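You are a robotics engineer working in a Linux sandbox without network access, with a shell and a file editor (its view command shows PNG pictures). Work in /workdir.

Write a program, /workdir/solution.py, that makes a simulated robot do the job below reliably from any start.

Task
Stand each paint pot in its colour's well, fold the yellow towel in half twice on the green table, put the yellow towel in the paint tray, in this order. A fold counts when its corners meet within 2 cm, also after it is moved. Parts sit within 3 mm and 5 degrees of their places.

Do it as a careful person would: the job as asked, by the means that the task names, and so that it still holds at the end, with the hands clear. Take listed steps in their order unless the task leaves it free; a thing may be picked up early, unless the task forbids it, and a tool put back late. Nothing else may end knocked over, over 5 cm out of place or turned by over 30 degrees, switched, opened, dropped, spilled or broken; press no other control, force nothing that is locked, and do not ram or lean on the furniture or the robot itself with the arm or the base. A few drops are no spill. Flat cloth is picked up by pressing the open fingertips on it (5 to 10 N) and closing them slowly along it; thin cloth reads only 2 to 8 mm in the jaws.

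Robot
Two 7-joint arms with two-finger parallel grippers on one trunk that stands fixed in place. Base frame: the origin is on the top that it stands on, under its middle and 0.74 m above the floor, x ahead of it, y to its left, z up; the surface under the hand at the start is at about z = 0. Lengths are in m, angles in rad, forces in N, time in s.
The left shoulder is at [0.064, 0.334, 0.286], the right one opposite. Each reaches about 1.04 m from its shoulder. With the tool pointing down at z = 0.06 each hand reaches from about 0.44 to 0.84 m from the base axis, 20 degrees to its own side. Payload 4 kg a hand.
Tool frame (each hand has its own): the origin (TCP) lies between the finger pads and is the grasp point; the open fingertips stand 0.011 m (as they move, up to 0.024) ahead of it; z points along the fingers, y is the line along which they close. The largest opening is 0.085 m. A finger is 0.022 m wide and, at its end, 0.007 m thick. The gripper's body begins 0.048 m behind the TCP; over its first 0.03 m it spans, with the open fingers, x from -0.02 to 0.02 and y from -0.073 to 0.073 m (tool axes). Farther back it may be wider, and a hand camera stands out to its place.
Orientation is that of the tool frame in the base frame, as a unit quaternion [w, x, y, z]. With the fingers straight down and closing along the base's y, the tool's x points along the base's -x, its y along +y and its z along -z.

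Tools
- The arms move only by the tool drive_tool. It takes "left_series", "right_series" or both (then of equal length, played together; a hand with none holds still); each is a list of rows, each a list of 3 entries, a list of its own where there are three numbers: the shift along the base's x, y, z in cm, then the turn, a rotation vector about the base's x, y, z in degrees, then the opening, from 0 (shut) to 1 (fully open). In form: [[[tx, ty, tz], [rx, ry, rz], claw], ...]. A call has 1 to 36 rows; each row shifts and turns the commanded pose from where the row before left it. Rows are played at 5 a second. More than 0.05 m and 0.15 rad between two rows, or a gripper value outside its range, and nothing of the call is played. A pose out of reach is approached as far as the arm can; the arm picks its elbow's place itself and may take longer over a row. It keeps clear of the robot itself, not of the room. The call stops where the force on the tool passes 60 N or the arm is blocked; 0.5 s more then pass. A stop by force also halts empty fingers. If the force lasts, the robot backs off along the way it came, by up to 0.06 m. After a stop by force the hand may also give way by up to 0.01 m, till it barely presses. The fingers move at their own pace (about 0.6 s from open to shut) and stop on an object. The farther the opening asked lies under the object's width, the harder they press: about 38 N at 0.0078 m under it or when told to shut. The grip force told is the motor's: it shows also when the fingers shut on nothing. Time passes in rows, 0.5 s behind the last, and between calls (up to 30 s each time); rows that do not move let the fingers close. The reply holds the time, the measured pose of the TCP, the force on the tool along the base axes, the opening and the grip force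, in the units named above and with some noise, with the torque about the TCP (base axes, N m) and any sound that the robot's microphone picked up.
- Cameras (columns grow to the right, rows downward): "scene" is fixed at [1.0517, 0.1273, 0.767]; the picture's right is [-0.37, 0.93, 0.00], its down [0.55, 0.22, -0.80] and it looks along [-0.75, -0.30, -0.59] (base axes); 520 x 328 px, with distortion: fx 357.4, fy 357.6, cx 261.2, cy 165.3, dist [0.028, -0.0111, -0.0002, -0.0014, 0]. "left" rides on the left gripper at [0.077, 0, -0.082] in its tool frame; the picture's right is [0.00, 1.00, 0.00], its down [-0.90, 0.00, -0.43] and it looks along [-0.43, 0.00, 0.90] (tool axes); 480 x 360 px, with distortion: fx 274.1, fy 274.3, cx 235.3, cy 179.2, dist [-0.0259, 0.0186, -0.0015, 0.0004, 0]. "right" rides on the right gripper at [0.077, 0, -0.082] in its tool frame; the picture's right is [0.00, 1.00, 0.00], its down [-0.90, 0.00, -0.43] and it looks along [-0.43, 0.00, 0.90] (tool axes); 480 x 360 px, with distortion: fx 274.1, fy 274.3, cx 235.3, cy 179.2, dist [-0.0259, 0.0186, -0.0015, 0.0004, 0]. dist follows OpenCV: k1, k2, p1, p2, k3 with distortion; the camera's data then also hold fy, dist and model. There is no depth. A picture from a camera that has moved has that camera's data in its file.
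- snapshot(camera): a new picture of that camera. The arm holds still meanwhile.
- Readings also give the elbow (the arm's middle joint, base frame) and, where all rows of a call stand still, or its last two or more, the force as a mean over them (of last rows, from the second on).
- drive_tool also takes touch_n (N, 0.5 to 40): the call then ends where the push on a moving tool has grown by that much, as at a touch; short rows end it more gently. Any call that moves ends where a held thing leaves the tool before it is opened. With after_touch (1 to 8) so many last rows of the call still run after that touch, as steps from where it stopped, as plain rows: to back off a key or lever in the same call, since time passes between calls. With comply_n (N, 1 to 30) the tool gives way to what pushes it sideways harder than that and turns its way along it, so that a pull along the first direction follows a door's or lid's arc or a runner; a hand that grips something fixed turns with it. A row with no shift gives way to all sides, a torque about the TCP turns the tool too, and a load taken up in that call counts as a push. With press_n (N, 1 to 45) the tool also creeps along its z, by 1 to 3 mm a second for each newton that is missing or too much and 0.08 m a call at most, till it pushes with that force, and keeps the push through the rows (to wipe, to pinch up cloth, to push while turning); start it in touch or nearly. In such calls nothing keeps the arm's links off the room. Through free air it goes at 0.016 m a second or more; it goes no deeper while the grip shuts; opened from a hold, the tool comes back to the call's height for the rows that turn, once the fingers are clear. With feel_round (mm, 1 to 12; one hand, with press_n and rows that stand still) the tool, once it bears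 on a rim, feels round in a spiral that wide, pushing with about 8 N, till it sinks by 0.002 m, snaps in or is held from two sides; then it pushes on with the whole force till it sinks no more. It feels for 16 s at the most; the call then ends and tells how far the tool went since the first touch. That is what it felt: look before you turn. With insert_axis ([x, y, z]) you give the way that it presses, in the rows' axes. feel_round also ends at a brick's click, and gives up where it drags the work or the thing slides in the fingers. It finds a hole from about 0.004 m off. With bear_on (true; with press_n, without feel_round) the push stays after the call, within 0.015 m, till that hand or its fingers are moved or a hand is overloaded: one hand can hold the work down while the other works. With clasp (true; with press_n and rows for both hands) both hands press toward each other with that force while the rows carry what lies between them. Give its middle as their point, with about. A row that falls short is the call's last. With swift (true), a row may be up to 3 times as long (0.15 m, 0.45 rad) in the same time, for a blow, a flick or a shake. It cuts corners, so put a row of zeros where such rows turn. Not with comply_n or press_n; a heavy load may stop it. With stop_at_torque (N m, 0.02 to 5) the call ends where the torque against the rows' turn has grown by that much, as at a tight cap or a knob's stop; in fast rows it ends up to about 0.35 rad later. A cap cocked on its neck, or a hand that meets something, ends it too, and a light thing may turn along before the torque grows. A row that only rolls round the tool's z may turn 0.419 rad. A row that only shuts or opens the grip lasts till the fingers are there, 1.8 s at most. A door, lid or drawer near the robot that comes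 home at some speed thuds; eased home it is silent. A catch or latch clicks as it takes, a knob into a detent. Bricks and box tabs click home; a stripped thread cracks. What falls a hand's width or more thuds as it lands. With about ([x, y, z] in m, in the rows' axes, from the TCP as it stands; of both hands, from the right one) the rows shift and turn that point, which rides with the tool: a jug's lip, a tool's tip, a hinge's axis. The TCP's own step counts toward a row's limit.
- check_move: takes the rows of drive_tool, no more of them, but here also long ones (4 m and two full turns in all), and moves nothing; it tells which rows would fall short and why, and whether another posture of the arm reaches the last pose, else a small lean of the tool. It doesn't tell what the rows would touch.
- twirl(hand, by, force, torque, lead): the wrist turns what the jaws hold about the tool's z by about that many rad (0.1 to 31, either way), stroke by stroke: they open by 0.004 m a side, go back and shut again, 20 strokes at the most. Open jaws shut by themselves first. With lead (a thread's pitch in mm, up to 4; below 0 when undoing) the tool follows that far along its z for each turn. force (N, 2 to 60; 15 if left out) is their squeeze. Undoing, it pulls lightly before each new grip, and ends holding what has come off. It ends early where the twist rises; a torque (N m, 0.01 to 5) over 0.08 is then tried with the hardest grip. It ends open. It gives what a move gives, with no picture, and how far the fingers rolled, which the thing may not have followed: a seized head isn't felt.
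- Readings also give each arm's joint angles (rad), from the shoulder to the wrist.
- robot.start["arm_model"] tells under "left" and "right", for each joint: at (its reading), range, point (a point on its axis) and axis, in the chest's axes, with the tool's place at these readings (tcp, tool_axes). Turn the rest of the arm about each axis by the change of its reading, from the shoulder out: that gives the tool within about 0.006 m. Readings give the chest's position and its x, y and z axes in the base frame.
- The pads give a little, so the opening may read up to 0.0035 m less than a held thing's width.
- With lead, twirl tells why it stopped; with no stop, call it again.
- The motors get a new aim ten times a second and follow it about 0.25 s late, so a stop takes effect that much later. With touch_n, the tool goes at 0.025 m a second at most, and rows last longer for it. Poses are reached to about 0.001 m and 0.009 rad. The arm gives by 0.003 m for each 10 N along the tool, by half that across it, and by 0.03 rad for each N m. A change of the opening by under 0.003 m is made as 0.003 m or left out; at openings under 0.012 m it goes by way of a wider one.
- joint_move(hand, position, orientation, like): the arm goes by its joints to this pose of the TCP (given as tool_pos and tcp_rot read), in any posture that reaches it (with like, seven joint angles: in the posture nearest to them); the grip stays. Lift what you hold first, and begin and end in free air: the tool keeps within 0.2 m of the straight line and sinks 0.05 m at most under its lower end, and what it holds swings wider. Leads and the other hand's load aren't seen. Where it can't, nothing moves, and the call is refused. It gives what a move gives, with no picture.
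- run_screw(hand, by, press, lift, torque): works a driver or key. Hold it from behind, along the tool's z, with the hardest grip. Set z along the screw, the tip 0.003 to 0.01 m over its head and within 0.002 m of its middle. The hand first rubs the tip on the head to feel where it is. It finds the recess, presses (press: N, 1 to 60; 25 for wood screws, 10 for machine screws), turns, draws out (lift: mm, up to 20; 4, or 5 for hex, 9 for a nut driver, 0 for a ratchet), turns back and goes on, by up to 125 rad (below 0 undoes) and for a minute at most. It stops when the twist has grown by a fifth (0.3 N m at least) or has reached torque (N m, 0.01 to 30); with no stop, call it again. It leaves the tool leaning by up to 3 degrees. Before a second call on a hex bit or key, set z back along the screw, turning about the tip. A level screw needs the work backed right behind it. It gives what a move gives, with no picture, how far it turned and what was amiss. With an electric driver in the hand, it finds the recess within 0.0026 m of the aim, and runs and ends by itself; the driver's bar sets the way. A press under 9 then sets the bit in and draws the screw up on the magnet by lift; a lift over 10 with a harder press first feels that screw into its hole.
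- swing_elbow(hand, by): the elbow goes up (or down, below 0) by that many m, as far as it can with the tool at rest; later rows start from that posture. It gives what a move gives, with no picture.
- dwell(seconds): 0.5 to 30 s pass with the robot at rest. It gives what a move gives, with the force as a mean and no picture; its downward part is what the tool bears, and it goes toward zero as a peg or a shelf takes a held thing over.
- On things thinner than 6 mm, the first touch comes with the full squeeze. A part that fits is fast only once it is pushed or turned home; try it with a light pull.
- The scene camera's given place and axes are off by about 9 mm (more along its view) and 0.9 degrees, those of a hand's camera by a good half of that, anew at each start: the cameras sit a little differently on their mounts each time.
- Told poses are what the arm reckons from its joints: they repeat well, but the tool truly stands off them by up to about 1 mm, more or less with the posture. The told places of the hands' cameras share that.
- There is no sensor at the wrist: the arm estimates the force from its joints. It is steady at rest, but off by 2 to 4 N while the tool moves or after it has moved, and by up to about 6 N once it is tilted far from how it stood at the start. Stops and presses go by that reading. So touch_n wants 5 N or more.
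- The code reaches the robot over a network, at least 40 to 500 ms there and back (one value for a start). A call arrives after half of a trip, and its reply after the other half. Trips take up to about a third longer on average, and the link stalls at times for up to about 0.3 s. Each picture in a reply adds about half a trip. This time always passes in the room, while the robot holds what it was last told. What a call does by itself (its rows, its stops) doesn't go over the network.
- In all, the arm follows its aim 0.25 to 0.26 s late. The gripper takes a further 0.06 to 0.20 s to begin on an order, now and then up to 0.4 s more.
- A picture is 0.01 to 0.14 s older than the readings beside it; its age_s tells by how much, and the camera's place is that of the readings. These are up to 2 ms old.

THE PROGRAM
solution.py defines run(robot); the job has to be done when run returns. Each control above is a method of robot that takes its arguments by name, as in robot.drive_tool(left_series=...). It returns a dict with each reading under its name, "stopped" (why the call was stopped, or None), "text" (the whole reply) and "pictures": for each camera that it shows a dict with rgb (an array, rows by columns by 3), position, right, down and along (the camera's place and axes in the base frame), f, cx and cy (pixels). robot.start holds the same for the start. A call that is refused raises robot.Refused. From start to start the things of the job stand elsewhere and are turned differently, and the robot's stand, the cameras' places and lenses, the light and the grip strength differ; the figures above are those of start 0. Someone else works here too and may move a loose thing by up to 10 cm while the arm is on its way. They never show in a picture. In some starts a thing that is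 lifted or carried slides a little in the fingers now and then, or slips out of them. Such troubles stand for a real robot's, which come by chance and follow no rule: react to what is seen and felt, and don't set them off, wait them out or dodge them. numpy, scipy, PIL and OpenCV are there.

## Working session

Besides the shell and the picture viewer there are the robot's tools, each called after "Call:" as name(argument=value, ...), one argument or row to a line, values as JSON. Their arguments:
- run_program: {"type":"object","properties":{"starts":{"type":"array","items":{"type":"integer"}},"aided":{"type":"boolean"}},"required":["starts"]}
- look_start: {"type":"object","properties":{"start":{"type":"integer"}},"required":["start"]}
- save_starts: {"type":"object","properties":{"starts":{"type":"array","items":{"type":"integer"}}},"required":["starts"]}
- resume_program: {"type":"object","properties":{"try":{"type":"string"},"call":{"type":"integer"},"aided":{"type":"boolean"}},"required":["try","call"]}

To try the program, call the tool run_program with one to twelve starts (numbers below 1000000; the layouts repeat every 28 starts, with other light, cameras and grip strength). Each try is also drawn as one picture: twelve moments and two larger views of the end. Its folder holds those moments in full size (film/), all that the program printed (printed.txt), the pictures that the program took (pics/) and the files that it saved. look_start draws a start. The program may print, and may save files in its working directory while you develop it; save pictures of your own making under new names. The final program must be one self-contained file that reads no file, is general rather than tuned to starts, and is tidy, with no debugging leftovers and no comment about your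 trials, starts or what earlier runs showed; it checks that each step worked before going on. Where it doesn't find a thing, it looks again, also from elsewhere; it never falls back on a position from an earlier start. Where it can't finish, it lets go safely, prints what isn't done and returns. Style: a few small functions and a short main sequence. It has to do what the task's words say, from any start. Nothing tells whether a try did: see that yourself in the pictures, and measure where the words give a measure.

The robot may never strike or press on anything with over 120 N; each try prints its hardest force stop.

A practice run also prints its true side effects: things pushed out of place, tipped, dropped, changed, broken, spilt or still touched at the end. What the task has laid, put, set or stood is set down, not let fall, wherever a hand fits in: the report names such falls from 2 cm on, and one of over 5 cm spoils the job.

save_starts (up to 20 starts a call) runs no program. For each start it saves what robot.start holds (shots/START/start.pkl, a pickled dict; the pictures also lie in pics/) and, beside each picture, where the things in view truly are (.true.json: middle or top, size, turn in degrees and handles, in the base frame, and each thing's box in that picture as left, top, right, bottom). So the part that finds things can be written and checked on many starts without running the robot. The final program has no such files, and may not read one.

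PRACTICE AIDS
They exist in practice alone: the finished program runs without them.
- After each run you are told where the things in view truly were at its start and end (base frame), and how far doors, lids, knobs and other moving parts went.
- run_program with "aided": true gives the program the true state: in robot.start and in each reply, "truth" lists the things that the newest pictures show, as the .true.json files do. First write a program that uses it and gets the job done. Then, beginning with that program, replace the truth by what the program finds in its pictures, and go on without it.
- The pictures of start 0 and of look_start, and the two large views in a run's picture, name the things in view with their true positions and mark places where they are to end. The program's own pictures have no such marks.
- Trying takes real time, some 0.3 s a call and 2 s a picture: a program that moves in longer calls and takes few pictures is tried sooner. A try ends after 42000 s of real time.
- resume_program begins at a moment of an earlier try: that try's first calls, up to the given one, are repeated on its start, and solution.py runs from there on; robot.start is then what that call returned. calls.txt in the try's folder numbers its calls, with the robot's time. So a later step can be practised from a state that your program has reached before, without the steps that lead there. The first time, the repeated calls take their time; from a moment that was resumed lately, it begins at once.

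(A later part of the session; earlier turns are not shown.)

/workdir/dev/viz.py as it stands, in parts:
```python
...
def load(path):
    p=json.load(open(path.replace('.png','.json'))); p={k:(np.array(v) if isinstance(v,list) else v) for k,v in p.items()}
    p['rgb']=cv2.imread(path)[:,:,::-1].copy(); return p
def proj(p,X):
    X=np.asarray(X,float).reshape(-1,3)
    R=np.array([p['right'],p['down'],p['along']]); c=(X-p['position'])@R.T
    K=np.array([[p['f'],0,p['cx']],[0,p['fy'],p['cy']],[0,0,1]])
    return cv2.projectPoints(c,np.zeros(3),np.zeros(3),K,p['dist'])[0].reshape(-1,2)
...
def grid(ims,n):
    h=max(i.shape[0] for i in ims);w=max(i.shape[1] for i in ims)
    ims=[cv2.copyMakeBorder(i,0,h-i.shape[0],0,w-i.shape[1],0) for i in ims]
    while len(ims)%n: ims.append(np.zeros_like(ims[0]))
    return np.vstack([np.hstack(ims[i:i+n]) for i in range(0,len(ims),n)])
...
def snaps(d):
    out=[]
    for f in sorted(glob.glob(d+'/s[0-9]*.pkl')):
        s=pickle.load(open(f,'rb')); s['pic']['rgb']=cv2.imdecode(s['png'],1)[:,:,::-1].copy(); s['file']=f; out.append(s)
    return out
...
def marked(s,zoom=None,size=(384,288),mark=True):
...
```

```bash
cd /workdir && cut -c1-330 runs/007_start15/log.txt | head -70
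```

```text
[1] t=3.4 r=11 R 14  [0.2003, -0.6285, 0.2808] F [-0.8, 1.0, 1.5] gap 0.0851 q [-1.4, 0.1, -0.3, 1.8, 0.0, 1.2, -0.0]  
[2] snap scene 
TOWEL  [[0.212, -0.323, 0.001], [0.312, -0.217, 0.001], [0.255, -0.065, 0.001], [0.129, -0.248, 0.001]] open 0.29 top 0.072 sides [0.146 0.162 0.222 0.112] diag [0.262 0.186] {'centre': [0.251, -0.197, 0.02]}
[3] t=7.1 r=23 L 13  [0.2541, -0.0979, 0.0365] F [-1.1, -0.1, 2.3] gap 0.0346 q [1.4, 0.8, 0.3, 1.8, -0.4, 0.7, 0.8]  
pinch left [ 0.254  -0.098   0.025  88.2643  0.    ] None
[4] t=8.8 r=35 L 3 {'touch_n': 6} [0.2549, -0.0975, 0.0254] F [0.8, -2.6, 0.2] gap 0.0346 q [1.3, 0.8, 0.3, 1.8, -0.4, 0.7, 0.8] stopped in row 3 (left hand): the force on the tool changed by as much as was asked; the commanded pose now li 
[5] t=11.4 r=62 L 6 {'press_n': 7} [0.2551, -0.0989, 0.0258] F [3.0, -2.1, 6.8] gap 0.0019 q [1.4, 0.8, 0.3, 1.8, -0.4, 0.6, 0.8]  
gap 0.0019
[6] t=13.1 r=80 L 5  [0.389, -0.0893, 0.0562] F [-0.4, 0.6, 1.3] gap 0.0019 q [1.1, 0.8, 0.3, 1.5, -0.3, 0.9, 1.0]  
[7] snap scene 
TOWEL  [[0.223, -0.319, 0.001], [0.332, -0.229, 0.001], [0.41, -0.043, 0.005], [0.159, -0.109, 0.001]] open 0.32 top 0.061 sides [0.141 0.202 0.26  0.22 ] diag [0.333 0.211] {'centre': [0.299, -0.174, 0.018]}
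[8] t=20.8 r=155 R 26  [0.1866, -0.1197, 0.039] F [0.1, 0.4, 0.6] gap 0.0336 q [0.7, 0.7, -0.7, 2.4, 1.1, 0.7, -0.1]  
pinch right [  0.1865  -0.1195   0.0265 -54.9048 -10.    ] None
[9] t=22.4 r=172 R 3 {'touch_n': 6} [0.1868, -0.1201, 0.0263] F [-0.5, -0.5, 2.0] gap 0.0336 q [0.7, 0.7, -0.7, 2.4, 1.1, 0.6, -0.2] stopped in row 3 (right hand): the force on the tool changed by as much as was asked; the commanded pose now l 
[10] t=29.3 r=249 R 6 {'press_n': 7} [0.1874, -0.119, 0.0272] F [-0.2, 0.7, 8.2] gap 0.0026 q [0.7, 0.7, -0.7, 2.4, 1.1, 0.6, -0.2]  
gap 0.0026
room [np.float64(0.018), np.float64(0.004)]
[11] t=33.0 r=297 L 12  [0.1972, -0.1074, 0.3295] F [0.2, -22.0, -0.1] gap 0.0019 q [1.5, 0.3, 0.4, 1.4, -0.1, 1.4, 0.4]  
[11] t=33.0 r=297 R 12  [0.2005, -0.3943, 0.3297] F [0.2, 20.5, 1.4] gap 0.0019 q [-1.6, 0.9, -2.5, 2.1, 0.5, 1.8, 0.6]  
room [np.float64(0.033), np.float64(0.025)]
[12] t=34.2 r=311 L 5 {'touch_n': 5} [0.1963, -0.1082, 0.3286] F [-0.6, -8.0, -2.7] gap 0.0019 q [1.5, 0.4, 0.4, 1.4, -0.1, 1.4, 0.4] stopped in row 2 (left hand): the force on the tool changed by as much as was asked; the commanded pose now li 
[12] t=34.2 r=311 R 5 {'touch_n': 5} [0.2008, -0.394, 0.3315] F [1.3, 7.4, 1.4] gap 0.0019 q [-1.6, 0.9, -2.5, 2.0, 0.5, 1.8, 0.6] stopped in row 2 (left hand): the force on the tool changed by as much as was asked; the commanded pose now li 
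stretch stopped in row 2 (left hand): the force on the tool changed by as much as was asked; the commanded pose now lies on the row's line, as far along as the tool got
[13] snap scene hang
TOWEL hang [[0.18, -0.469, 0.097], [0.222, -0.165, 0.032], [0.168, -0.056, 0.283], [0.188, -0.367, 0.312]] open 0.13 top 0.324 sides [0.314 0.279 0.313 0.238] diag [0.453 0.347] {'centre': [0.203, -0.275, 0.203]}
width 0.2818
room [np.float64(0.037), np.float64(0.007)]
[14] t=37.5 r=347 L 12  [0.4311, -0.1122, 0.0379] F [-0.5, -4.3, -0.3] gap 0.0019 q [1.0, 0.9, 0.3, 1.3, -0.3, 0.9, 0.9]  
[14] t=37.5 r=347 R 12  [0.4298, -0.3921, 0.0376] F [-0.6, 4.3, 4.1] gap 0.0019 q [-0.9, 1.2, -1.4, 2.1, 1.3, 1.3, 0.5]  
[15] snap scene laid held
TOWEL laid held [[0.269, -0.481, 0.022], [0.24, -0.144, 0.001], [0.436, -0.049, 0.002], [0.416, -0.366, 0.016]] open 0.7 top 0.053 sides [0.339 0.218 0.318 0.187] diag [0.464 0.284] {'centre': [0.339, -0.274, 0.009]}
[16] t=40.7 r=379 L 1  [0.4297, -0.1148, 0.0395] F [0.7, -0.7, 2.5] gap 0.0294 q [1.0, 0.9, 0.3, 1.3, -0.3, 0.9, 0.9]  
[16] t=40.7 r=379 R 1  [0.4292, -0.3903, 0.0384] F [-0.5, 0.5, 0.4] gap 0.0301 q [-0.9, 1.2, -1.4, 2.1, 1.3, 1.3, 0.5]  
room [np.float64(0.04), np.float64(0.019)]
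[17] t=42.2 r=389 L 3  [0.4323, -0.1078, 0.1364] F [1.9, -0.7, -0.8] gap 0.0301 q [1.0, 0.8, 0.3, 1.3, -0.2, 1.1, 0.9]  
[17] t=42.2 r=389 R 3  [0.4286, -0.3941, 0.1379] F [0.1, 1.2, 0.4] gap 0.0301 q [-1.0, 1.1, -1.6, 2.0, 1.1, 1.4, 0.6]  
[18] t=47.4 r=402 L 23  [0.2332, 0.5371, 0.2805] F [0.9, -0.6, -0.2] gap 0.0301 q [0.3, -0.2, 1.1, 2.0, 0.1, 1.2, -0.2]  
[19] t=50.1 r=408 R 10  [0.3661, -0.2691, 0.342] F [0.2, 0.8, 0.6] gap 0.0851 q [-0.8, 0.9, -1.9, 1.6, 0.6, 1.8, 1.7]  
look None
[20] snap right laid0
TOWEL laid0 [[0.268, -0.482, 0.025], [0.24, -0.144, 0.001], [0.451, -0.065, 0.004], [0.385, -0.381, 0.008]] open 0.77 top 0.053 sides [0.34  0.225 0.323 0.155] diag [0.456 0.278] {'centre': [0.343, -0.28, 0.007]}
[21] t=56.8 r=424 R 28  [0.1982, -0.6313, 0.2773] F [1.4, 0.9, 1.9] gap 0.0851 q [-2.1, 0.3, -1.2, 1.8, 0.3, 1.2, -0.3]  
[22] t=62.7 r=438 L 26  [0.2646, -0.1693, 0.037] F [-0.6, -0.9, 0.0] gap 0.0339 q [1.4, 0.9, 0.4, 1.5, -0.4, 0.9, -0.1]  
pinch left [  0.2647  -0.1687   0.025  135.       0.    ] None
[23] t=64.2 r=449 L 3 {'touch_n': 6} [0.2646, -0.1683, 0.0247] F [-0.2, -0.3, -1.1] gap 0.0339 q [1.4, 0.9, 0.4, 1.5, -0.4, 0.8, -0.1] stopped in row 3 (left hand): the force on the tool changed by as much as was asked; the commanded pose now li 
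[24] t=71.3 r=521 L 6 {'press_n': 7} [0.2653, -0.1701, 0.0256] F [0.0, -1.3, 6.9] gap 0.0 q [1.4, 0.9, 0.4, 1.5, -0.4, 0.8, -0.1]  
gap 0.0
[25] t=76.0 r=568 R 16  [0.2943, -0.4574, 0.036] F [1.3, 0.1, 1.6] gap 0.0346 q [-1.0, 0.9, -1.0, 2.3, 1.2, 0.9, -0.2]  
pinch right [  0.2957  -0.4543   0.0265 225.     -10.    ] None
[26] t=77.4 r=583 R 3 {'touch_n': 6} [0.2953, -0.4553, 0.0265] F [0.8, 0.2, 3.9] gap 0.0349 q [-1.0, 0.9, -1.0, 2.4, 1.3, 0.9, -0.2] stopped in row 2 (right hand): the force on the tool changed by as much as was asked; the commanded pose now l 
[27] t=84.5 r=664 R 6 {'press_n': 7} [0.2959, -0.4563, 0.0273] F [0.6, 1.4, 7.1] gap 0.0016 q [-1.0, 0.9, -1.0, 2.4, 1.3, 0.9, -0.2]  
gap 0.0016
room [np.float64(0.032), np.float64(0.008)]
[28] t=88.3 r=697 L 12  [0.2002, -0.1, 0.3295] F [-1.8, -1.1, 0.1] gap 0.0 q [1.4, 0.3, 0.3, 1.4, -0.1, 1.4, 0.4]  
[28] t=88.3 r=697 R 12  [0.1999, -0.3985, 0.3279] F [0.5, 0.5, 0.5] gap 0.0013 q [-1.8, 0.8, -2.5, 2.1, 0.5, 1.7, 0.8]  
room [np.float64(0.032), np.float64(0.025)]
[29] t=90.6 r=715 L 5 {'touch_n': 5} [0.2005, -0.0601, 0.329] F [0.2, -3.3, -0.6] gap 0.0 q [1.4, 0.2, 0.3, 1.5, -0.1, 1.4, 0.4]  
[29] t=90.6 r=715 R 5 {'touch_n': 5} [0.199, -0.4385, 0.3273] F [1.2, 1.6, 0.8] gap 0.0013 q [-1.8, 0.9, -2.4, 2.0, 0.5, 1.8, 0.9]  
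stretch None
[30] snap scene hang
TOWEL hang [[0.21, -0.463, 0.29], [0.159, -0.28, 0.001], [0.382, -0.227, 0.003], [0.143, -0.42, 0.073]] open 0.41 top 0.307 sides [0.346 0.229 0.315 0.231] diag [0.409 0.158] {'centre': [0.23, -0.364, 0.091]}
width 0.376
room [np.float64(0.033), np.float64(0.01)]
[31] t=94.7 r=753 L 12  [0.4293, -0.0625, 0.038] F [-0.6, -1.4, -0.4] gap 0.0 q [1.0, 0.8, 0.2, 1.5, -0.2, 0.8, 0.9]  
[31] t=94.7 r=753 R 12  [0.4291, -0.4375, 0.0356] F [-0.3, 1.4, 1.3] gap 0.0013 q [-1.1, 1.2, -1.4, 2.0, 1.3, 1.3, 0.6]  
[32] snap scene laid held
TOWEL laid held [[0.426, -0.467, 0.006], [0.169, -0.3, 0.001], [0.386, -0.221, 0.004], [0.213, -0.382, 0.023]] open 0.44 top 0.055 sides [0.307 0.231 0.237 0.23 ] diag [0.249 0.096] {'centre': [0.286, -0.373, 0.015]}
[33] t=96.9 r=767 L 1  [0.4308, -0.0617, 0.0377] F [-0.6, -1.4, 0.5] gap 0.0301 q [0.9, 0.8, 0.2, 1.5, -0.2, 0.8, 0.9]  
[33] t=96.9 r=767 R 1  [0.4291, -0.4374, 0.0355] F [0.1, 1.5, 1.2] gap 0.0301 q [-1.1, 1.2, -1.4, 2.0, 1.3, 1.3, 0.6]  
room [np.float64(0.038), np.float64(0.02)]
```

```bash
cd /workdir && for d in runs/007_*; do echo $d $(grep -E "^gap|^width|^stretch|left the tool" $d/log.txt | sed -e 's/.*left the tool.*/SLIP/' | cut -c1-30 | tr '\n' ';'); done
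```

```text
runs/007_start127 gap 0.002;gap 0.002;stretch stopped in row 2 (left;width 0.2593;gap 0.0012;gap 0.002;SLIP;SLIP;stretch None;width 0.376;gap 0.0068;gap 0.0;stretch None;width 0.376;
runs/007_start15 gap 0.0019;gap 0.0026;stretch stopped in row 2 (left;width 0.2818;gap 0.0;gap 0.0016;stretch None;width 0.376;gap 0.0;gap 0.0;stretch None;width 0.376;
runs/007_start155 gap 0.0021;gap 0.0024;stretch stopped in row 3 (left;width 0.24959999999999996;gap 0.0;gap 0.0018;stretch None;width 0.376;gap 0.0;gap 0.0021;stretch None;width 0.376;
runs/007_start183 gap 0.0021;gap 0.0025;stretch stopped in row 4 (left;width 0.26599999999999996;gap 0.0015;gap 0.0029;stretch stopped in row 3 (left;width 0.3147;gap 0.0021;gap 0.0;stretch None;width 0.376;
runs/007_start211 gap 0.0016;gap 0.0;stretch None;width 0.376;gap 0.0;gap 0.0335;stretch None;width 0.376;gap 0.0016;gap 0.0335;stretch None;width 0.376;
runs/007_start239 gap 0.0026;gap 0.0019;stretch stopped in row 2 (righ;width 0.2811;gap 0.0;gap 0.0019;stretch None;width 0.376;gap 0.0067;gap 0.0;stretch stopped in row 2 (left;width 0.0024000000000000132;
runs/007_start267 gap 0.002;gap 0.0024;stretch stopped in row 3 (righ;width 0.2638;gap 0.0;gap 0.002;stretch None;width 0.376;gap 0.002;gap 0.0;stretch stopped in row 2 (left;width -0.0005999999999999894;
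runs/007_start295 gap 0.0023;gap 0.0021;SLIP;SLIP;SLIP;width 0.33490000000000003;gap 0.0065;gap 0.0;stretch stopped in row 2 (left;width 0.02100000000000002;
runs/007_start323 gap 0.0023;gap 0.0;stretch None;width 0.376;gap 0.0085;gap 0.0023;SLIP;SLIP;stretch None;width 0.376;gap 0.0245;gap 0.034;stretch stopped in row 3 (left;width 0.11369999999999997;
runs/007_start43 gap 0.0021;gap 0.0021;stretch stopped in row 2 (left;width 0.2763;gap 0.0;gap 0.0021;stretch None;width 0.376;gap 0.0027;gap 0.0;stretch None;width 0.376;
runs/007_start71 gap 0.0022;gap 0.0019;stretch stopped in row 1 (left;width 0.29069999999999996;gap 0.0;gap 0.0078;SLIP;SLIP;stretch None;width 0.376;gap 0.0011;gap 0.0085;SLIP;SLIP;SLIP;SLIP;SLIP;width 0.3699;
runs/007_start99 gap 0.002;gap 0.002;stretch stopped in row 3 (left;width 0.25;gap 0.0;gap 0.0024;stretch None;width 0.376;gap 0.0;gap 0.0076;stretch stopped in row 2 (righ;width 0.018900000000000028;
```

```bash
cd /workdir && cat > /tmp/v.py <<'E'
import sys; sys.path.insert(0,'dev')
from viz import *
ims=[]
for st in (15,43,71,99,127,155,183,239,267):
    for s in snaps('runs/007_start%d'%st):
        if s['tag']=='laid0': ims.append(marked(s,size=(480,360)))
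cv2.imwrite('viz/a.png',grid(ims,3))
E
python3 /tmp/v.py
```

```text
(no output)
```

View /workdir/viz/a.png

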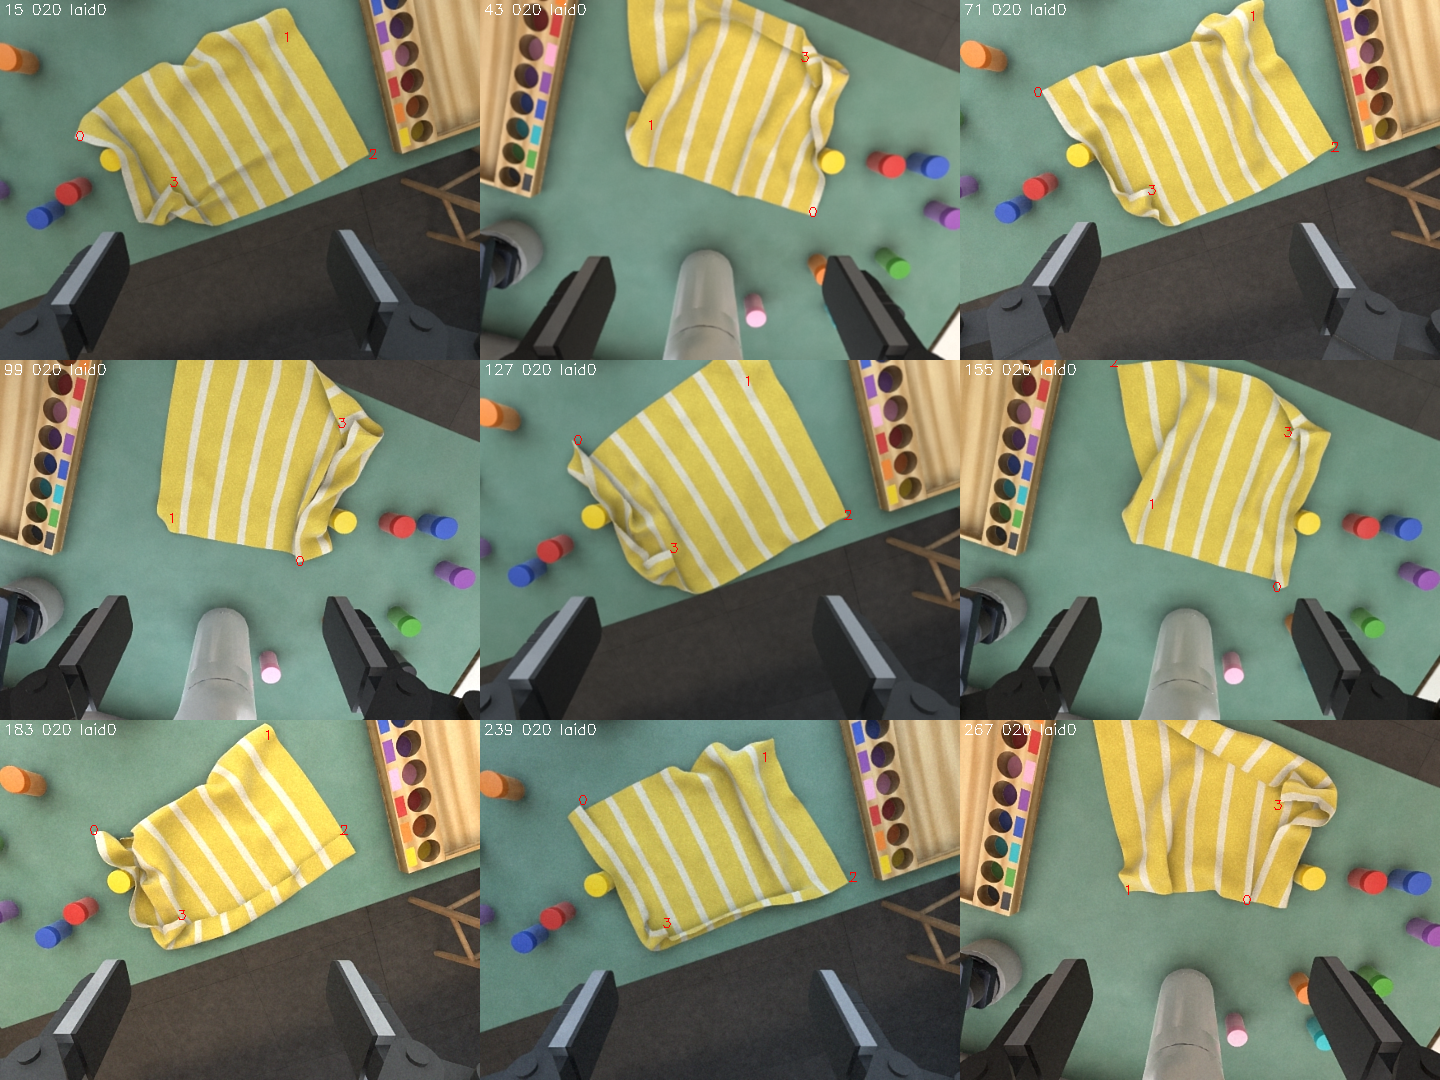

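```bash
cd /workdir && for d in runs/007_*; do echo $d $(stat -c %y $d/s002_scene.pkl | cut -c12-19) $(stat -c %y $d/log.txt | cut -c12-19) $(grep -o "t=[0-9.]* r=[0-9]*" $d/log.txt | tail -1); done; ls runs/007_start15; nproc; cat dev/pinchlog.py; tail -30 runs/007_start15/calls.txt | cut -c1-200
```

```text
runs/007_start127 21:41:44 22:00:47 t=149.1 r=1153
runs/007_start15 21:41:46 21:59:40 t=158.8 r=1085
runs/007_start155 21:41:10 22:02:42 t=160.9 r=1303
runs/007_start183 21:41:10 22:01:24 t=158.2 r=1224
runs/007_start211 21:41:09 22:03:52 t=183.5 r=1372
runs/007_start239 21:41:43 21:57:45 t=137.1 r=970
runs/007_start267 21:41:09 22:02:07 t=143.2 r=1265
runs/007_start295 21:41:45 21:54:16 t=88.8 r=760
runs/007_start323 21:41:48 22:02:47 t=168.0 r=1267
runs/007_start43 21:41:09 21:58:21 t=131.2 r=1042
runs/007_start71 21:41:44 21:57:59 t=162.3 r=986
runs/007_start99 21:41:06 22:00:52 t=145.2 r=1195
calls.txt
film
film.png
log.txt
pics
printed.txt
s002_scene.pkl
s007_scene.pkl
s013_scene.pkl
s015_scene.pkl
s020_right.pkl
s030_scene.pkl
s032_scene.pkl
s037_right.pkl
s047_scene.pkl
s049_scene.pkl
s054_right.pkl
solution.py
2
import sys,re
for d in sys.argv[1:]:
    L=open(d+'/log.txt').read().split('\n'); print(d)
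    for i,l in enumerate(L):
        if l.startswith('pinch'):
            h=l.split()[1][0].upper(); nums=re.findall(r'-?\d+\.\d*',l)
            out=[]
            for m in L[i+1:]:
                if m.startswith('pinch '+l.split()[1]): break
                g=re.match(r'\[(\d+)\] t=(\S+) r=\d+ (\w) \d+ (.*?)\[(\S+), (\S+), (\S+)\] F \[.*?, .*?, (\S+)\] gap (\S+) q \[.*?\] (.*)',m)
                if g and g.group(3)==h:
                    if float(g.group(9))>0.02 and len(out)>1: break
                    out.append('t%s z%.1f F%s g%.1f%s'%(g.group(2),float(g.group(7))*1000,g.group(8),float(g.group(9))*1000,' !'+g.group(10)[:60] if g.group(10).strip() and 'changed by' not in g.group(10) else ''))
            print('  ',h,[round(float(x),2) for x in nums],' | '.join(out[:5]))
25 76.0 s drive_tool
26 77.4 s drive_tool
27 84.5 s drive_tool
28 88.3 s drive_tool
29 90.6 s drive_tool
30 90.7 s snapshot
31 94.7 s drive_tool
32 94.8 s snapshot
33 96.9 s drive_tool
34 98.3 s drive_tool
35 103.2 s drive_tool
36 105.9 s drive_tool
37 106.1 s snapshot
38 112.6 s drive_tool
39 120.4 s drive_tool
40 122.0 s drive_tool
41 129.3 s drive_tool
42 132.7 s drive_tool
43 133.7 s drive_tool
44 136.4 s drive_tool
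45 141.1 s drive_tool
46 143.3 s drive_tool
47 143.5 s snapshot
48 147.4 s drive_tool
49 147.5 s snapshot
50 149.7 s drive_tool
51 151.1 s drive_tool
52 156.1 s drive_tool
53 158.8 s drive_tool
54 159.0 s snapshot
```

```bash
cd /workdir && for d in runs/007_start{43,71,99,127,155,183,239,267}; do echo == $d; grep -E "^TOWEL laid0|^pinch|press_n|^TOWEL laid1" $d/log.txt | tail -n +5 | cut -c1-170; done
```

```text
== runs/007_start43
TOWEL laid0 [[0.221, -0.466, 0.001], [0.27, -0.166, 0.001], [0.462, -0.081, 0.003], [0.436, -0.349, 0.02]] open 0.69 top 0.041 sides [0.304 0.21  0.27  0.246] diag [0.454
pinch left [  0.2947  -0.1907   0.025  135.       0.    ] None
[24] t=63.4 r=488 L 6 {'press_n': 7} [0.2965, -0.1923, 0.0253] F [0.2, 1.2, 7.1] gap 0.0 q [1.2, 0.9, 0.1, 1.4, -0.1, 0.9, -0.3]  
pinch right [  0.2515  -0.4372   0.0272 215.     -17.    ] None
[27] t=71.2 r=567 R 6 {'press_n': 7} [0.2526, -0.438, 0.0273] F [0.4, 1.0, 9.1] gap 0.0021 q [-1.0, 1.0, -1.1, 2.4, 1.2, 1.1, -0.6]  
TOWEL laid1 [[0.456, -0.454, 0.011], [0.176, -0.308, 0.002], [0.389, -0.293, 0.003], [0.212, -0.394, 0.01]] open 0.35 top 0.043 sides [0.316 0.214 0.204 0.251] diag [0.17
pinch left [  0.2007  -0.3327   0.025  135.       0.    ] None
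[41] t=105.5 r=771 L 6 {'press_n': 7} [0.2011, -0.3348, 0.0256] F [-0.4, 0.6, 5.9] gap 0.0027 q [1.4, 1.2, 0.1, 0.8, -0.1, 1.2, -0.5]  
pinch right [  0.2437  -0.3623   0.0274 225.     -24.    ] right hand out of reach, approached as far as the arm can
[44] t=111.1 r=845 R 6 {'press_n': 7} [0.2668, -0.4061, 0.159] F [-0.8, -1.2, 1.4] gap 0.0 q [-1.0, 0.9, -1.6, 2.2, 0.8, 1.6, -0.6]  
== runs/007_start71
TOWEL laid0 [[0.207, -0.464, 0.001], [0.22, -0.126, 0.001], [0.444, -0.059, 0.005], [0.41, -0.36, 0.002]] open 0.78 top 0.042 sides [0.338 0.234 0.303 0.228] diag [0.469 
pinch left [  0.2447  -0.1507   0.025  135.       0.    ] None
[24] t=68.2 r=454 L 6 {'press_n': 7} [0.247, -0.1496, 0.025] F [0.6, 2.2, 7.2] gap 0.0 q [1.4, 0.8, 0.3, 1.6, -0.3, 0.8, -0.1]  
pinch right [  0.2381  -0.4363   0.0272 205.     -17.    ] None
[27] t=80.3 r=561 R 6 {'press_n': 7} [0.2377, -0.4384, 0.0276] F [0.4, -0.8, 7.5] gap 0.0078 q [-0.9, 0.8, -0.9, 2.4, 1.1, 0.9, -0.6]  
TOWEL laid1 [[0.207, -0.47, 0.001], [0.175, -0.135, 0.001], [0.442, -0.052, 0.005], [0.407, -0.354, 0.002]] open 0.8 top 0.032 sides [0.337 0.28  0.304 0.231] diag [0.48 
pinch left [  0.1997  -0.1597   0.025  135.       0.    ] None
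[41] t=124.3 r=726 L 6 {'press_n': 7} [0.2012, -0.1611, 0.0254] F [0.4, 3.9, 6.6] gap 0.0011 q [1.4, 0.8, 0.2, 1.6, -0.2, 0.7, -0.3]  
pinch right [  0.2381  -0.4423   0.0272 205.     -17.    ] None
[44] t=136.7 r=843 R 6 {'press_n': 7} [0.2377, -0.4422, 0.0276] F [0.6, -0.6, 5.6] gap 0.0085 q [-0.9, 0.8, -0.9, 2.4, 1.1, 0.9, -0.5]  
== runs/007_start99
TOWEL laid0 [[0.232, -0.395, 0.034], [0.223, -0.183, 0.001], [0.493, -0.125, 0.007], [0.443, -0.379, 0.011]] open 0.7 top 0.036 sides [0.215 0.276 0.259 0.213] diag [0.37
pinch left [  0.2477  -0.2077   0.025  135.       0.    ] None
[24] t=62.9 r=467 L 6 {'press_n': 7} [0.2483, -0.2091, 0.0254] F [-0.3, -0.1, 6.6] gap 0.0 q [1.2, 0.9, -0.0, 1.4, 0.0, 0.8, -0.4]  
pinch right [  0.2625  -0.3662   0.0272 215.     -17.    ] None
[27] t=71.9 r=544 R 6 {'press_n': 7} [0.2618, -0.3674, 0.0276] F [-1.0, 2.1, 8.2] gap 0.0024 q [-0.2, 0.6, -0.3, 2.4, 0.7, 0.5, -0.2]  
TOWEL laid1 [[0.44, -0.471, 0.001], [0.257, -0.424, 0.023], [0.186, -0.401, 0.005], [0.287, -0.486, 0.001]] open 0.27 top 0.06 sides [0.19  0.077 0.132 0.154] diag [0.263
pinch left [  0.2114  -0.4188   0.0272 -95.     -17.    ] None
[42] t=116.1 r=825 L 6 {'press_n': 7} [0.2128, -0.4221, 0.0265] F [2.1, 1.1, 7.8] gap 0.0 q [1.5, 1.2, 0.4, 0.8, -0.6, 0.9, -2.5]  
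pinch right [  0.2852  -0.3969   0.0265 215.     -10.    ] None
[45] t=128.4 r=1040 R 6 {'press_n': 7} [0.2863, -0.3978, 0.0299] F [1.0, 0.2, 7.2] gap 0.0076 q [-0.2, 0.6, -0.0, 2.4, 0.5, 0.3, 0.3]  
== runs/007_start127
TOWEL laid0 [[0.204, -0.431, 0.01], [0.214, -0.167, 0.001], [0.453, -0.079, 0.005], [0.405, -0.358, 0.016]] open 0.79 top 0.034 sides [0.264 0.255 0.283 0.214] diag [0.43
pinch left [  0.2387  -0.1917   0.025  135.       0.    ] None
[24] t=63.6 r=417 L 6 {'press_n': 7} [0.2398, -0.1933, 0.0258] F [2.3, -2.7, 5.9] gap 0.0012 q [1.4, 0.9, 0.3, 1.5, -0.3, 0.8, -0.2]  
pinch right [  0.2367  -0.4007   0.0274 215.     -24.    ] None
[27] t=76.0 r=529 R 6 {'press_n': 7} [0.2357, -0.4007, 0.0287] F [0.6, -3.5, 8.5] gap 0.002 q [-0.6, 0.9, -0.9, 2.4, 1.1, 1.0, -0.6]  
TOWEL laid1 [[0.427, -0.464, 0.008], [0.208, -0.366, 0.007], [0.275, -0.213, 0.001], [0.223, -0.469, 0.001]] open 0.34 top 0.076 sides [0.24  0.167 0.261 0.204] diag [0.2
pinch left [  0.2298  -0.3878   0.0265 135.      10.    ] None
[42] t=121.8 r=825 L 6 {'press_n': 7} [0.231, -0.3906, 0.0302] F [0.9, 0.0, 6.9] gap 0.0068 q [1.5, 1.2, 0.4, 0.7, -0.3, 1.1, -0.5]  
pinch right [  0.2535  -0.4402   0.0272 215.     -17.    ] right hand out of reach, approached as far as the arm can
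[45] t=128.0 r=915 R 6 {'press_n': 7} [0.2632, -0.4662, 0.1424] F [1.6, -1.7, 3.3] gap 0.0 q [-1.2, 0.6, -1.3, 2.2, 0.8, 1.1, -0.0]  
== runs/007_start155
TOWEL laid0 [[0.199, -0.444, 0.021], [0.258, -0.207, 0.001], [0.431, -0.096, 0.003], [0.427, -0.366, 0.006]] open 0.68 top 0.038 sides [0.245 0.206 0.27  0.241] diag [0.4
pinch left [  0.2827  -0.2317   0.025  135.       0.    ] None
[24] t=74.6 r=568 L 6 {'press_n': 7} [0.2835, -0.2332, 0.0251] F [-0.2, -0.9, 6.8] gap 0.0 q [1.3, 1.0, 0.3, 1.2, -0.3, 1.0, -0.2]  
pinch right [  0.2317  -0.4137   0.0274 215.     -24.    ] None
[27] t=83.4 r=640 R 6 {'press_n': 7} [0.2313, -0.4147, 0.029] F [0.2, -0.2, 6.2] gap 0.0018 q [-0.3, 0.7, -0.3, 2.4, 0.8, 0.6, -0.2]  
TOWEL laid1 [[0.453, -0.463, 0.001], [0.184, -0.29, 0.001], [0.397, -0.234, 0.004], [0.292, -0.424, 0.001]] open 0.41 top 0.066 sides [0.32  0.22  0.217 0.166] diag [0.23
pinch left [  0.2087  -0.3147   0.025  135.       0.    ] None
[41] t=124.5 r=886 L 6 {'press_n': 7} [0.2079, -0.3173, 0.0259] F [-4.5, -1.0, 7.1] gap 0.0 q [1.4, 1.1, 0.3, 0.9, -0.3, 1.1, -0.4]  
pinch right [  0.3197  -0.3963   0.0265 225.     -10.    ] None
[44] t=137.9 r=1132 R 6 {'press_n': 7} [0.3212, -0.3969, 0.0288] F [0.7, 0.2, 7.1] gap 0.0021 q [-0.1, 0.6, -0.1, 2.3, 0.5, 0.4, 0.4]  
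== runs/007_start183
TOWEL laid0 [[0.239, -0.451, 0.015], [0.207, -0.163, 0.001], [0.372, -0.096, 0.003], [0.406, -0.377, 0.023]] open 0.64 top 0.042 sides [0.29  0.178 0.284 0.183] diag [0.3
pinch left [  0.2317  -0.1877   0.025  135.       0.    ] None
[24] t=75.9 r=549 L 6 {'press_n': 7} [0.2319, -0.1901, 0.0256] F [-0.6, -1.1, 6.9] gap 0.0015 q [1.3, 0.9, 0.0, 1.5, -0.0, 0.8, -0.4]  
pinch right [  0.2687  -0.4213   0.0272 225.     -17.    ] None
[27] t=84.8 r=648 R 6 {'press_n': 7} [0.2678, -0.4262, 0.0314] F [-0.4, -0.1, 8.2] gap 0.0029 q [-0.8, 0.9, -1.0, 2.4, 1.2, 1.0, -0.4]  
TOWEL laid1 [[0.443, -0.431, 0.013], [0.394, -0.05, 0.001], [0.227, -0.086, 0.001], [0.219, -0.415, 0.001]] open 0.72 top 0.027 sides [0.384 0.171 0.329 0.225] diag [0.40
pinch left [  0.2517  -0.1107   0.025  135.       0.    ] None
[41] t=123.3 r=878 L 6 {'press_n': 7} [0.2527, -0.1102, 0.0259] F [0.0, 1.0, 8.0] gap 0.0021 q [1.1, 0.8, -0.1, 1.7, 0.1, 0.7, -0.5]  
pinch right [  0.2507  -0.3833   0.0274 225.     -24.    ] None
[44] t=136.8 r=1049 R 6 {'press_n': 7} [0.251, -0.3844, 0.0274] F [0.1, 2.1, 7.4] gap 0.0 q [-0.5, 0.9, -0.9, 2.4, 1.1, 1.0, -0.6]  
== runs/007_start239
TOWEL laid0 [[0.2, -0.421, 0.008], [0.236, -0.147, 0.001], [0.453, -0.068, 0.003], [0.415, -0.369, 0.032]] open 0.72 top 0.034 sides [0.276 0.231 0.305 0.222] diag [0.434
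pinch left [  0.2607  -0.1717   0.025  135.       0.    ] None
[24] t=63.0 r=431 L 6 {'press_n': 7} [0.2612, -0.1735, 0.0266] F [-1.3, -0.1, 7.0] gap 0.0 q [1.2, 0.9, 0.1, 1.5, -0.1, 0.8, -0.4]  
pinch right [  0.2327  -0.3907   0.0274 215.     -24.    ] None
[27] t=70.7 r=503 R 6 {'press_n': 7} [0.2305, -0.3927, 0.0276] F [1.9, 0.3, 7.2] gap 0.0019 q [-0.6, 0.9, -0.9, 2.4, 1.1, 1.0, -0.6]  
TOWEL laid1 [[0.395, -0.491, 0.002], [0.177, -0.41, 0.001], [0.352, -0.284, 0.003], [0.193, -0.389, 0.021]] open 0.31 top 0.053 sides [0.233 0.216 0.191 0.227] diag [0.21
pinch left [  0.216   -0.41     0.0265 115.      10.    ] None
[42] t=115.9 r=788 L 6 {'press_n': 7} [0.2158, -0.4127, 0.029] F [0.6, 1.8, 6.6] gap 0.0067 q [1.4, 1.3, 0.0, 0.6, 0.0, 1.1, -0.2]  
pinch right [  0.2105  -0.3765   0.0272 225.     -31.    ] right hand out of reach, approached as far as the arm can
[45] t=122.8 r=868 R 6 {'press_n': 7} [0.2504, -0.4078, 0.1233] F [5.4, 3.5, 3.4] gap 0.0 q [-0.8, 0.7, -1.2, 2.2, 0.8, 1.3, -0.3]  
== runs/007_start267
TOWEL laid0 [[0.251, -0.371, 0.004], [0.201, -0.183, 0.001], [0.442, -0.063, 0.012], [0.404, -0.359, 0.002]] open 0.62 top 0.042 sides [0.195 0.269 0.299 0.153] diag [0.3
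pinch left [  0.2257  -0.2077   0.025  135.       0.    ] None
[24] t=69.5 r=536 L 6 {'press_n': 7} [0.2261, -0.2089, 0.0253] F [0.0, 1.5, 7.2] gap 0.0 q [1.5, 0.9, 0.3, 1.4, -0.4, 0.9, -0.2]  
pinch right [  0.2807  -0.3413   0.0272 225.     -17.    ] None
[27] t=82.9 r=671 R 6 {'press_n': 7} [0.2807, -0.3412, 0.0273] F [-1.3, -0.1, 7.2] gap 0.002 q [-0.6, 1.0, -1.1, 2.3, 1.2, 1.1, -0.7]  
TOWEL laid1 [[0.321, -0.494, 0.01], [0.232, -0.399, 0.018], [0.309, -0.464, 0.001], [0.231, -0.453, 0.001]] open 0.27 top 0.055 sides [0.13  0.102 0.079 0.099] diag [0.03
pinch left [  0.2518  -0.4188   0.0272 -45.     -17.    ] None
[42] t=124.3 r=929 L 6 {'press_n': 7} [0.2539, -0.42, 0.03] F [-0.7, 2.6, 5.4] gap 0.002 q [1.4, 1.2, -0.1, 0.6, 0.3, 1.0, 2.4]  
pinch right [  0.2615  -0.4242   0.0272 215.     -17.    ] right hand out of reach, approached as far as the arm can
[45] t=131.5 r=1082 R 6 {'press_n': 7} [0.2769, -0.4209, 0.1831] F [-0.7, 2.9, 8.2] gap 0.0 q [-1.2, 0.9, -1.8, 2.1, 0.8, 1.6, -0.5]  
```

```bash
cd /workdir && cat > /tmp/v.py <<'E'
import sys; sys.path.insert(0,'dev')
from viz import *
ims=[]
for st,tag in ((71,'laid0'),(71,'laid1'),(183,'laid1'),(239,'laid0')):
    for s in snaps('runs/007_start%d'%st):
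        if s['tag']==tag: ims.append(marked(s,zoom=0.55,size=(760,570)))
cv2.imwrite('viz/a.png',grid(ims,2))
E
python3 /tmp/v.py; python3 - <<'E'
import json,glob,numpy as np
for n in range(28):
    T={}
    for f in glob.glob('/workdir/shots/%d/pics/*.true.json'%n):
        j=json.load(open(f)); 
        for t in (j if isinstance(j,list) else j.get('things',j)):
            if isinstance(t,dict) and 'centre' in t: T[t['name']]=t
    tray=T['paint tray']['centre']
    pots=[t['centre'][:2] for k,t in T.items() if 'pot' in k]
    y0=tray[1]-0.136
    inz=[p for p in pots if 0.12<p[0]<0.5 and y0-0.50<p[1]<y0]
    tw=T.get('yellow towel')
    print(n,tray[:2],len(pots),'in zone',len(inz),np.round(tw['own_corners'],3).tolist() if tw else None)
E
```

```text
0 [0.286, 0.11] 9 in zone 5 [[0.239, -0.29, 0.001], [0.306, -0.167, 0.001], [0.224, -0.055, 0.001], [0.139, -0.228, 0.001]]
1 [0.286, 0.11] 9 in zone 3 [[0.277, -0.342, 0.001], [0.295, -0.209, 0.001], [0.166, -0.125, 0.001], [0.218, -0.331, 0.001]]
2 [0.286, 0.51] 9 in zone 2 [[0.27, 0.015, 0.001], [0.369, 0.112, 0.001], [0.316, 0.27, 0.001], [0.267, 0.038, 0.001]]
3 [0.286, 0.11] 9 in zone 3 [[0.235, -0.297, 0.001], [0.276, -0.164, 0.001], [0.188, -0.057, 0.001], [0.143, -0.253, 0.001]]
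4 [0.286, 0.11] 9 in zone 4 [[0.163, -0.323, 0.001], [0.256, -0.227, 0.001], [0.224, -0.072, 0.001], [0.086, -0.245, 0.001]]
5 [0.286, 0.11] 9 in zone 2 [[0.27, -0.358, 0.001], [0.337, -0.225, 0.001], [0.255, -0.1, 0.001], [0.178, -0.272, 0.001]]
6 [0.563, 0.3] 9 in zone 4 [[0.23, 0.019, 0.001], [0.368, 0.0, 0.001], [0.448, 0.126, 0.001], [0.26, 0.1, 0.001]]
7 [0.286, 0.11] 9 in zone 5 [[0.228, -0.379, 0.001], [0.316, -0.27, 0.001], [0.281, -0.14, 0.001], [0.169, -0.27, 0.001]]
8 [0.286, 0.51] 9 in zone 3 [[0.292, 0.024, 0.001], [0.373, 0.123, 0.001], [0.312, 0.259, 0.001], [0.202, 0.066, 0.001]]
9 [0.286, 0.11] 9 in zone 2 [[0.194, -0.337, 0.001], [0.252, -0.198, 0.001], [0.155, -0.095, 0.001], [0.127, -0.241, 0.001]]
10 [0.286, 0.11] 9 in zone 2 [[0.292, -0.394, 0.001], [0.327, -0.255, 0.001], [0.206, -0.165, 0.001], [0.199, -0.353, 0.001]]
11 [0.286, 0.16] 9 in zone 4 [[0.248, -0.305, 0.002], [0.349, -0.189, 0.001], [0.295, -0.052, 0.001], [0.143, -0.161, 0.001]]
12 [0.563, 0.371] 9 in zone 4 [[0.232, 0.052, 0.001], [0.322, 0.146, 0.001], [0.285, 0.294, 0.002], [0.181, 0.122, 0.001]]
13 [0.286, 0.16] 9 in zone 4 [[0.244, -0.279, 0.001], [0.255, -0.134, 0.001], [0.157, -0.035, 0.001], [0.093, -0.2, 0.001]]
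14 [0.286, 0.11] 9 in zone 4 [[0.279, -0.43, 0.001], [0.346, -0.306, 0.001], [0.277, -0.188, 0.001], [0.213, -0.348, 0.001]]
15 [0.286, 0.11] 9 in zone 3 [[0.212, -0.323, 0.001], [0.312, -0.217, 0.001], [0.255, -0.065, 0.001], [0.129, -0.248, 0.001]]
16 [0.286, 0.11] 9 in zone 4 [[0.311, -0.35, 0.001], [0.325, -0.22, 0.001], [0.221, -0.122, 0.001], [0.174, -0.295, 0.001]]
17 [0.286, 0.11] 9 in zone 3 [[0.19, -0.312, 0.001], [0.269, -0.195, 0.001], [0.199, -0.067, 0.001], [0.114, -0.241, 0.001]]
18 [0.286, 0.51] 9 in zone 3 [[0.267, 0.007, 0.001], [0.355, 0.106, 0.001], [0.307, 0.251, 0.001], [0.201, 0.105, 0.001]]
19 [0.286, 0.51] 9 in zone 3 [[0.21, 0.091, 0.001], [0.293, 0.215, 0.001], [0.219, 0.333, 0.001], [0.148, 0.165, 0.005]]
20 [0.286, 0.11] 9 in zone 3 [[0.162, -0.332, 0.001], [0.269, -0.232, 0.001], [0.218, -0.092, 0.001], [0.082, -0.201, 0.001]]
21 [0.286, 0.51] 9 in zone 5 [[0.226, 0.075, 0.001], [0.319, 0.185, 0.001], [0.283, 0.359, 0.001], [0.172, 0.17, 0.001]]
22 [0.286, 0.11] 9 in zone 3 [[0.248, -0.372, 0.001], [0.202, -0.223, 0.001], [0.161, -0.114, 0.001], [0.102, -0.241, 0.001]]
23 [0.286, 0.51] 9 in zone 3 [[0.197, -0.008, 0.001], [0.285, 0.11, 0.001], [0.213, 0.235, 0.001], [0.09, 0.123, 0.001]]
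24 [0.286, 0.51] 9 in zone 2 [[0.182, 0.098, 0.001], [0.265, 0.205, 0.001], [0.209, 0.343, 0.001], [0.174, 0.138, 0.003]]
25 [0.286, 0.11] 9 in zone 3 [[0.32, -0.408, 0.001], [0.375, -0.277, 0.001], [0.283, -0.162, 0.001], [0.205, -0.342, 0.001]]
26 [0.286, 0.11] 9 in zone 4 [[0.23, -0.387, 0.001], [0.313, -0.277, 0.001], [0.253, -0.126, 0.004], [0.146, -0.252, 0.001]]
27 [0.286, 0.11] 9 in zone 2 [[0.186, -0.343, 0.001], [0.29, -0.253, 0.001], [0.253, -0.119, 0.001], [0.113, -0.267, 0.001]]
```

View /workdir/viz/a.png

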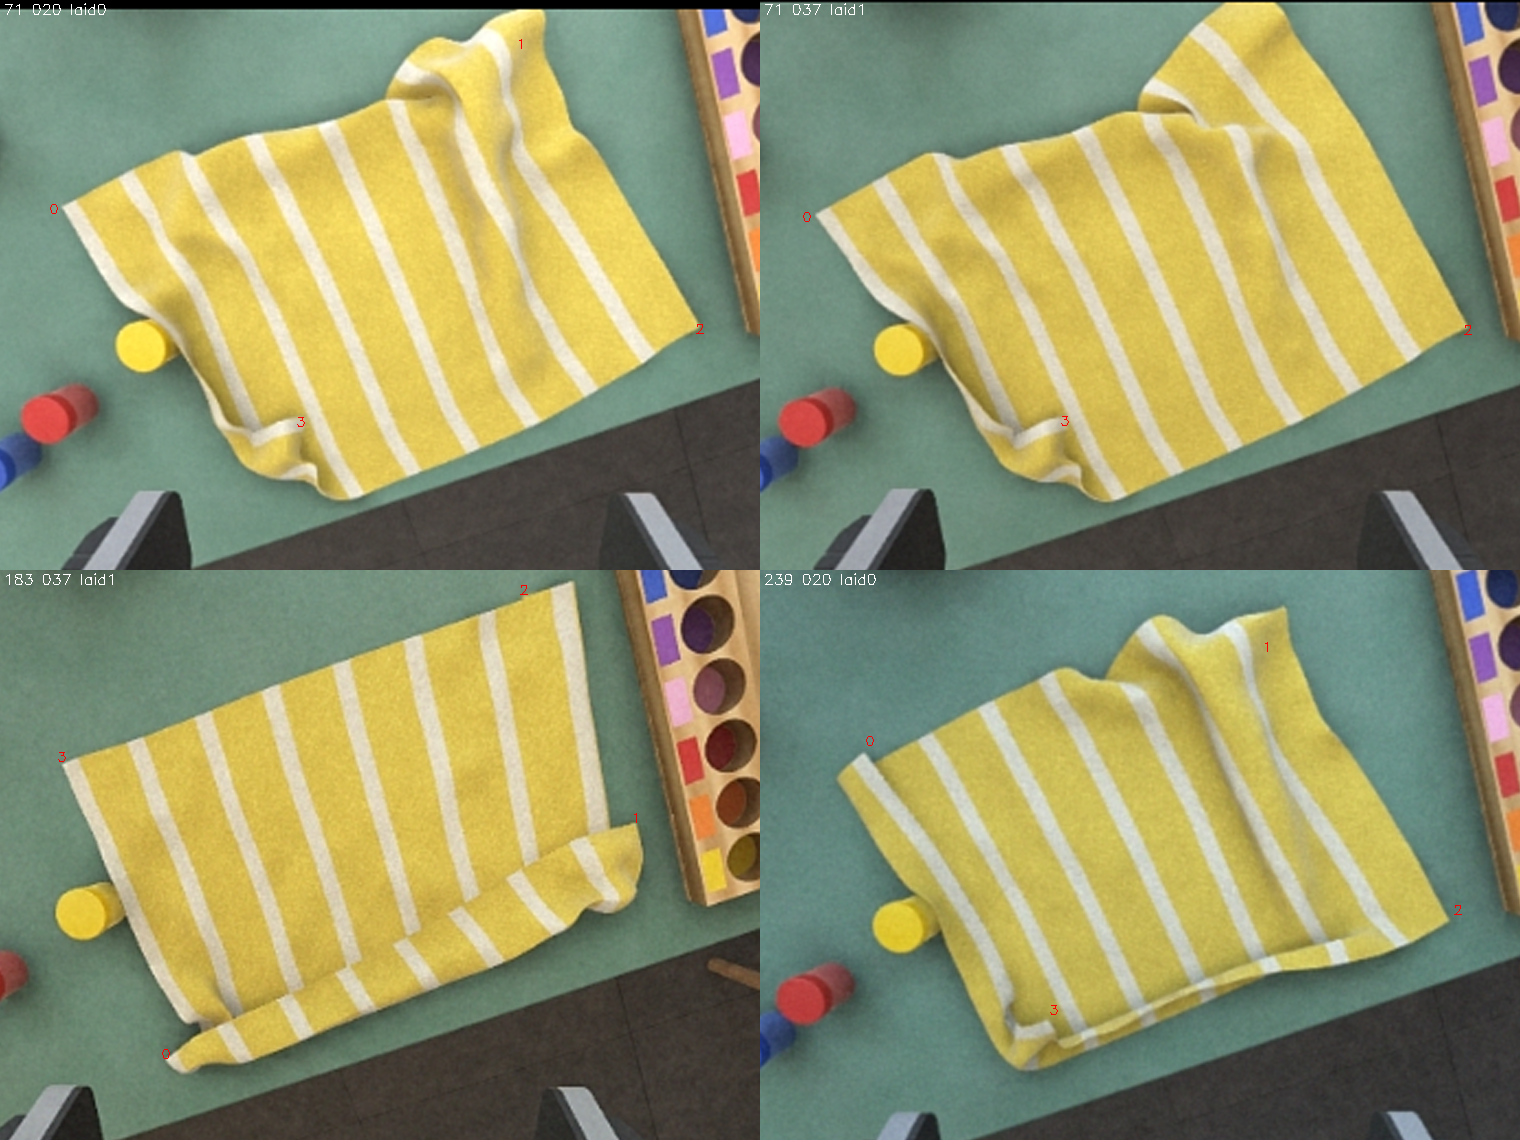

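```bash
cd /workdir && cat > /tmp/v.py <<'E'
import sys; sys.path.insert(0,'dev')
from viz import *
import glob
def rect(p,x0,x1,y0,y1,z,res):
    xs=np.arange(x0,x1,res); ys=np.arange(y1,y0,-res)
    X,Y=np.meshgrid(xs,ys); uv=proj(p,np.c_[X.ravel(),Y.ravel(),np.full(X.size,z)]).astype(np.float32).reshape(X.shape+(2,))
    return cv2.remap(p['rgb'][:,:,::-1],uv[...,0],uv[...,1],cv2.INTER_CUBIC)
ims=[]
for n in (0,3,5,9,15,17):
    p=load(glob.glob('shots/%d/pics/*left.png'%n)[0]); print(n,p['position'])
    im=rect(p,0.09,0.48,-0.05,0.06,0.026,0.0005)
    for x in np.arange(0.286-0.15,0.45,0.0375): cv2.drawMarker(im,(int((x-0.09)/0.0005),int((0.06-0.005)/0.0005)),(255,255,255),0,8)
    cv2.rectangle(im,(int((0.111-0.09)/0.0005),0),(int((0.461-0.09)/0.0005),int((0.06+0.026)/0.0005)),(255,0,0),1)
    ims.append(im)
cv2.imwrite('viz/a.png',grid(ims,2))
E
python3 /tmp/v.py; python3 -c "
import json,glob
j=json.load(open(glob.glob('/workdir/shots/0/pics/*scene.true.json')[0]))
for t in (j if isinstance(j,list) else j['things']):
    if 'tray' in t['name'] or 'yellow' in t['name'] or 'table' in t['name']: print(t)
print(type(j), j.keys() if isinstance(j,dict) else '')"
```

```text
0 [ 0.2968 -0.0396  0.3308]
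3 [ 0.2961 -0.0496  0.3619]
5 [ 0.463  -0.0574  0.3816]
9 [ 0.4631 -0.0569  0.3696]
15 [ 0.2966 -0.0483  0.4155]
17 [ 0.2895 -0.0721  0.4292]
{'name': 'yellow paint pot', 'centre': [0.405, -0.467, 0.024], 'size': [0.034, 0.034, 0.047], 'yaw': -103.0, 'tilt': 0, 'foot_top_z': [0.0, 0.047], 'box': [154, 189, 168, 208]}
{'name': 'yellow towel', 'centre': [0.258, -0.171, 0.024], 'corners': [[0.334, -0.115, 0.027], [0.235, -0.043, 0.001], [0.139, -0.228, 0.001], [0.269, -0.284, 0.001]], 'top_z': 0.087, 'own_corners': [[0.239, -0.29, 0.001], [0.306, -0.167, 0.001], [0.224, -0.055, 0.001], [0.139, -0.228, 0.001]], 'lies_open': 0.23, 'box': [235, 173, 311, 214]}
{'name': 'green table', 'top': [0.151, -0.2, 0.0], 'size': [1.18, 0.68], 'yaw': -90.0}
{'name': 'paint tray', 'top': [0.286, 0.135, 0.005], 'size': [0.21, 0.338], 'yaw': 90.0}
{'name': 'paint tray', 'centre': [0.286, 0.11, 0.013], 'size': [0.272, 0.35, 0.026], 'yaw': 90.0, 'tilt': 0, 'foot_top_z': [0.0, 0.026], 'box': [293, 176, 415, 297]}
<class 'dict'> dict_keys(['time_s', 'things'])
```

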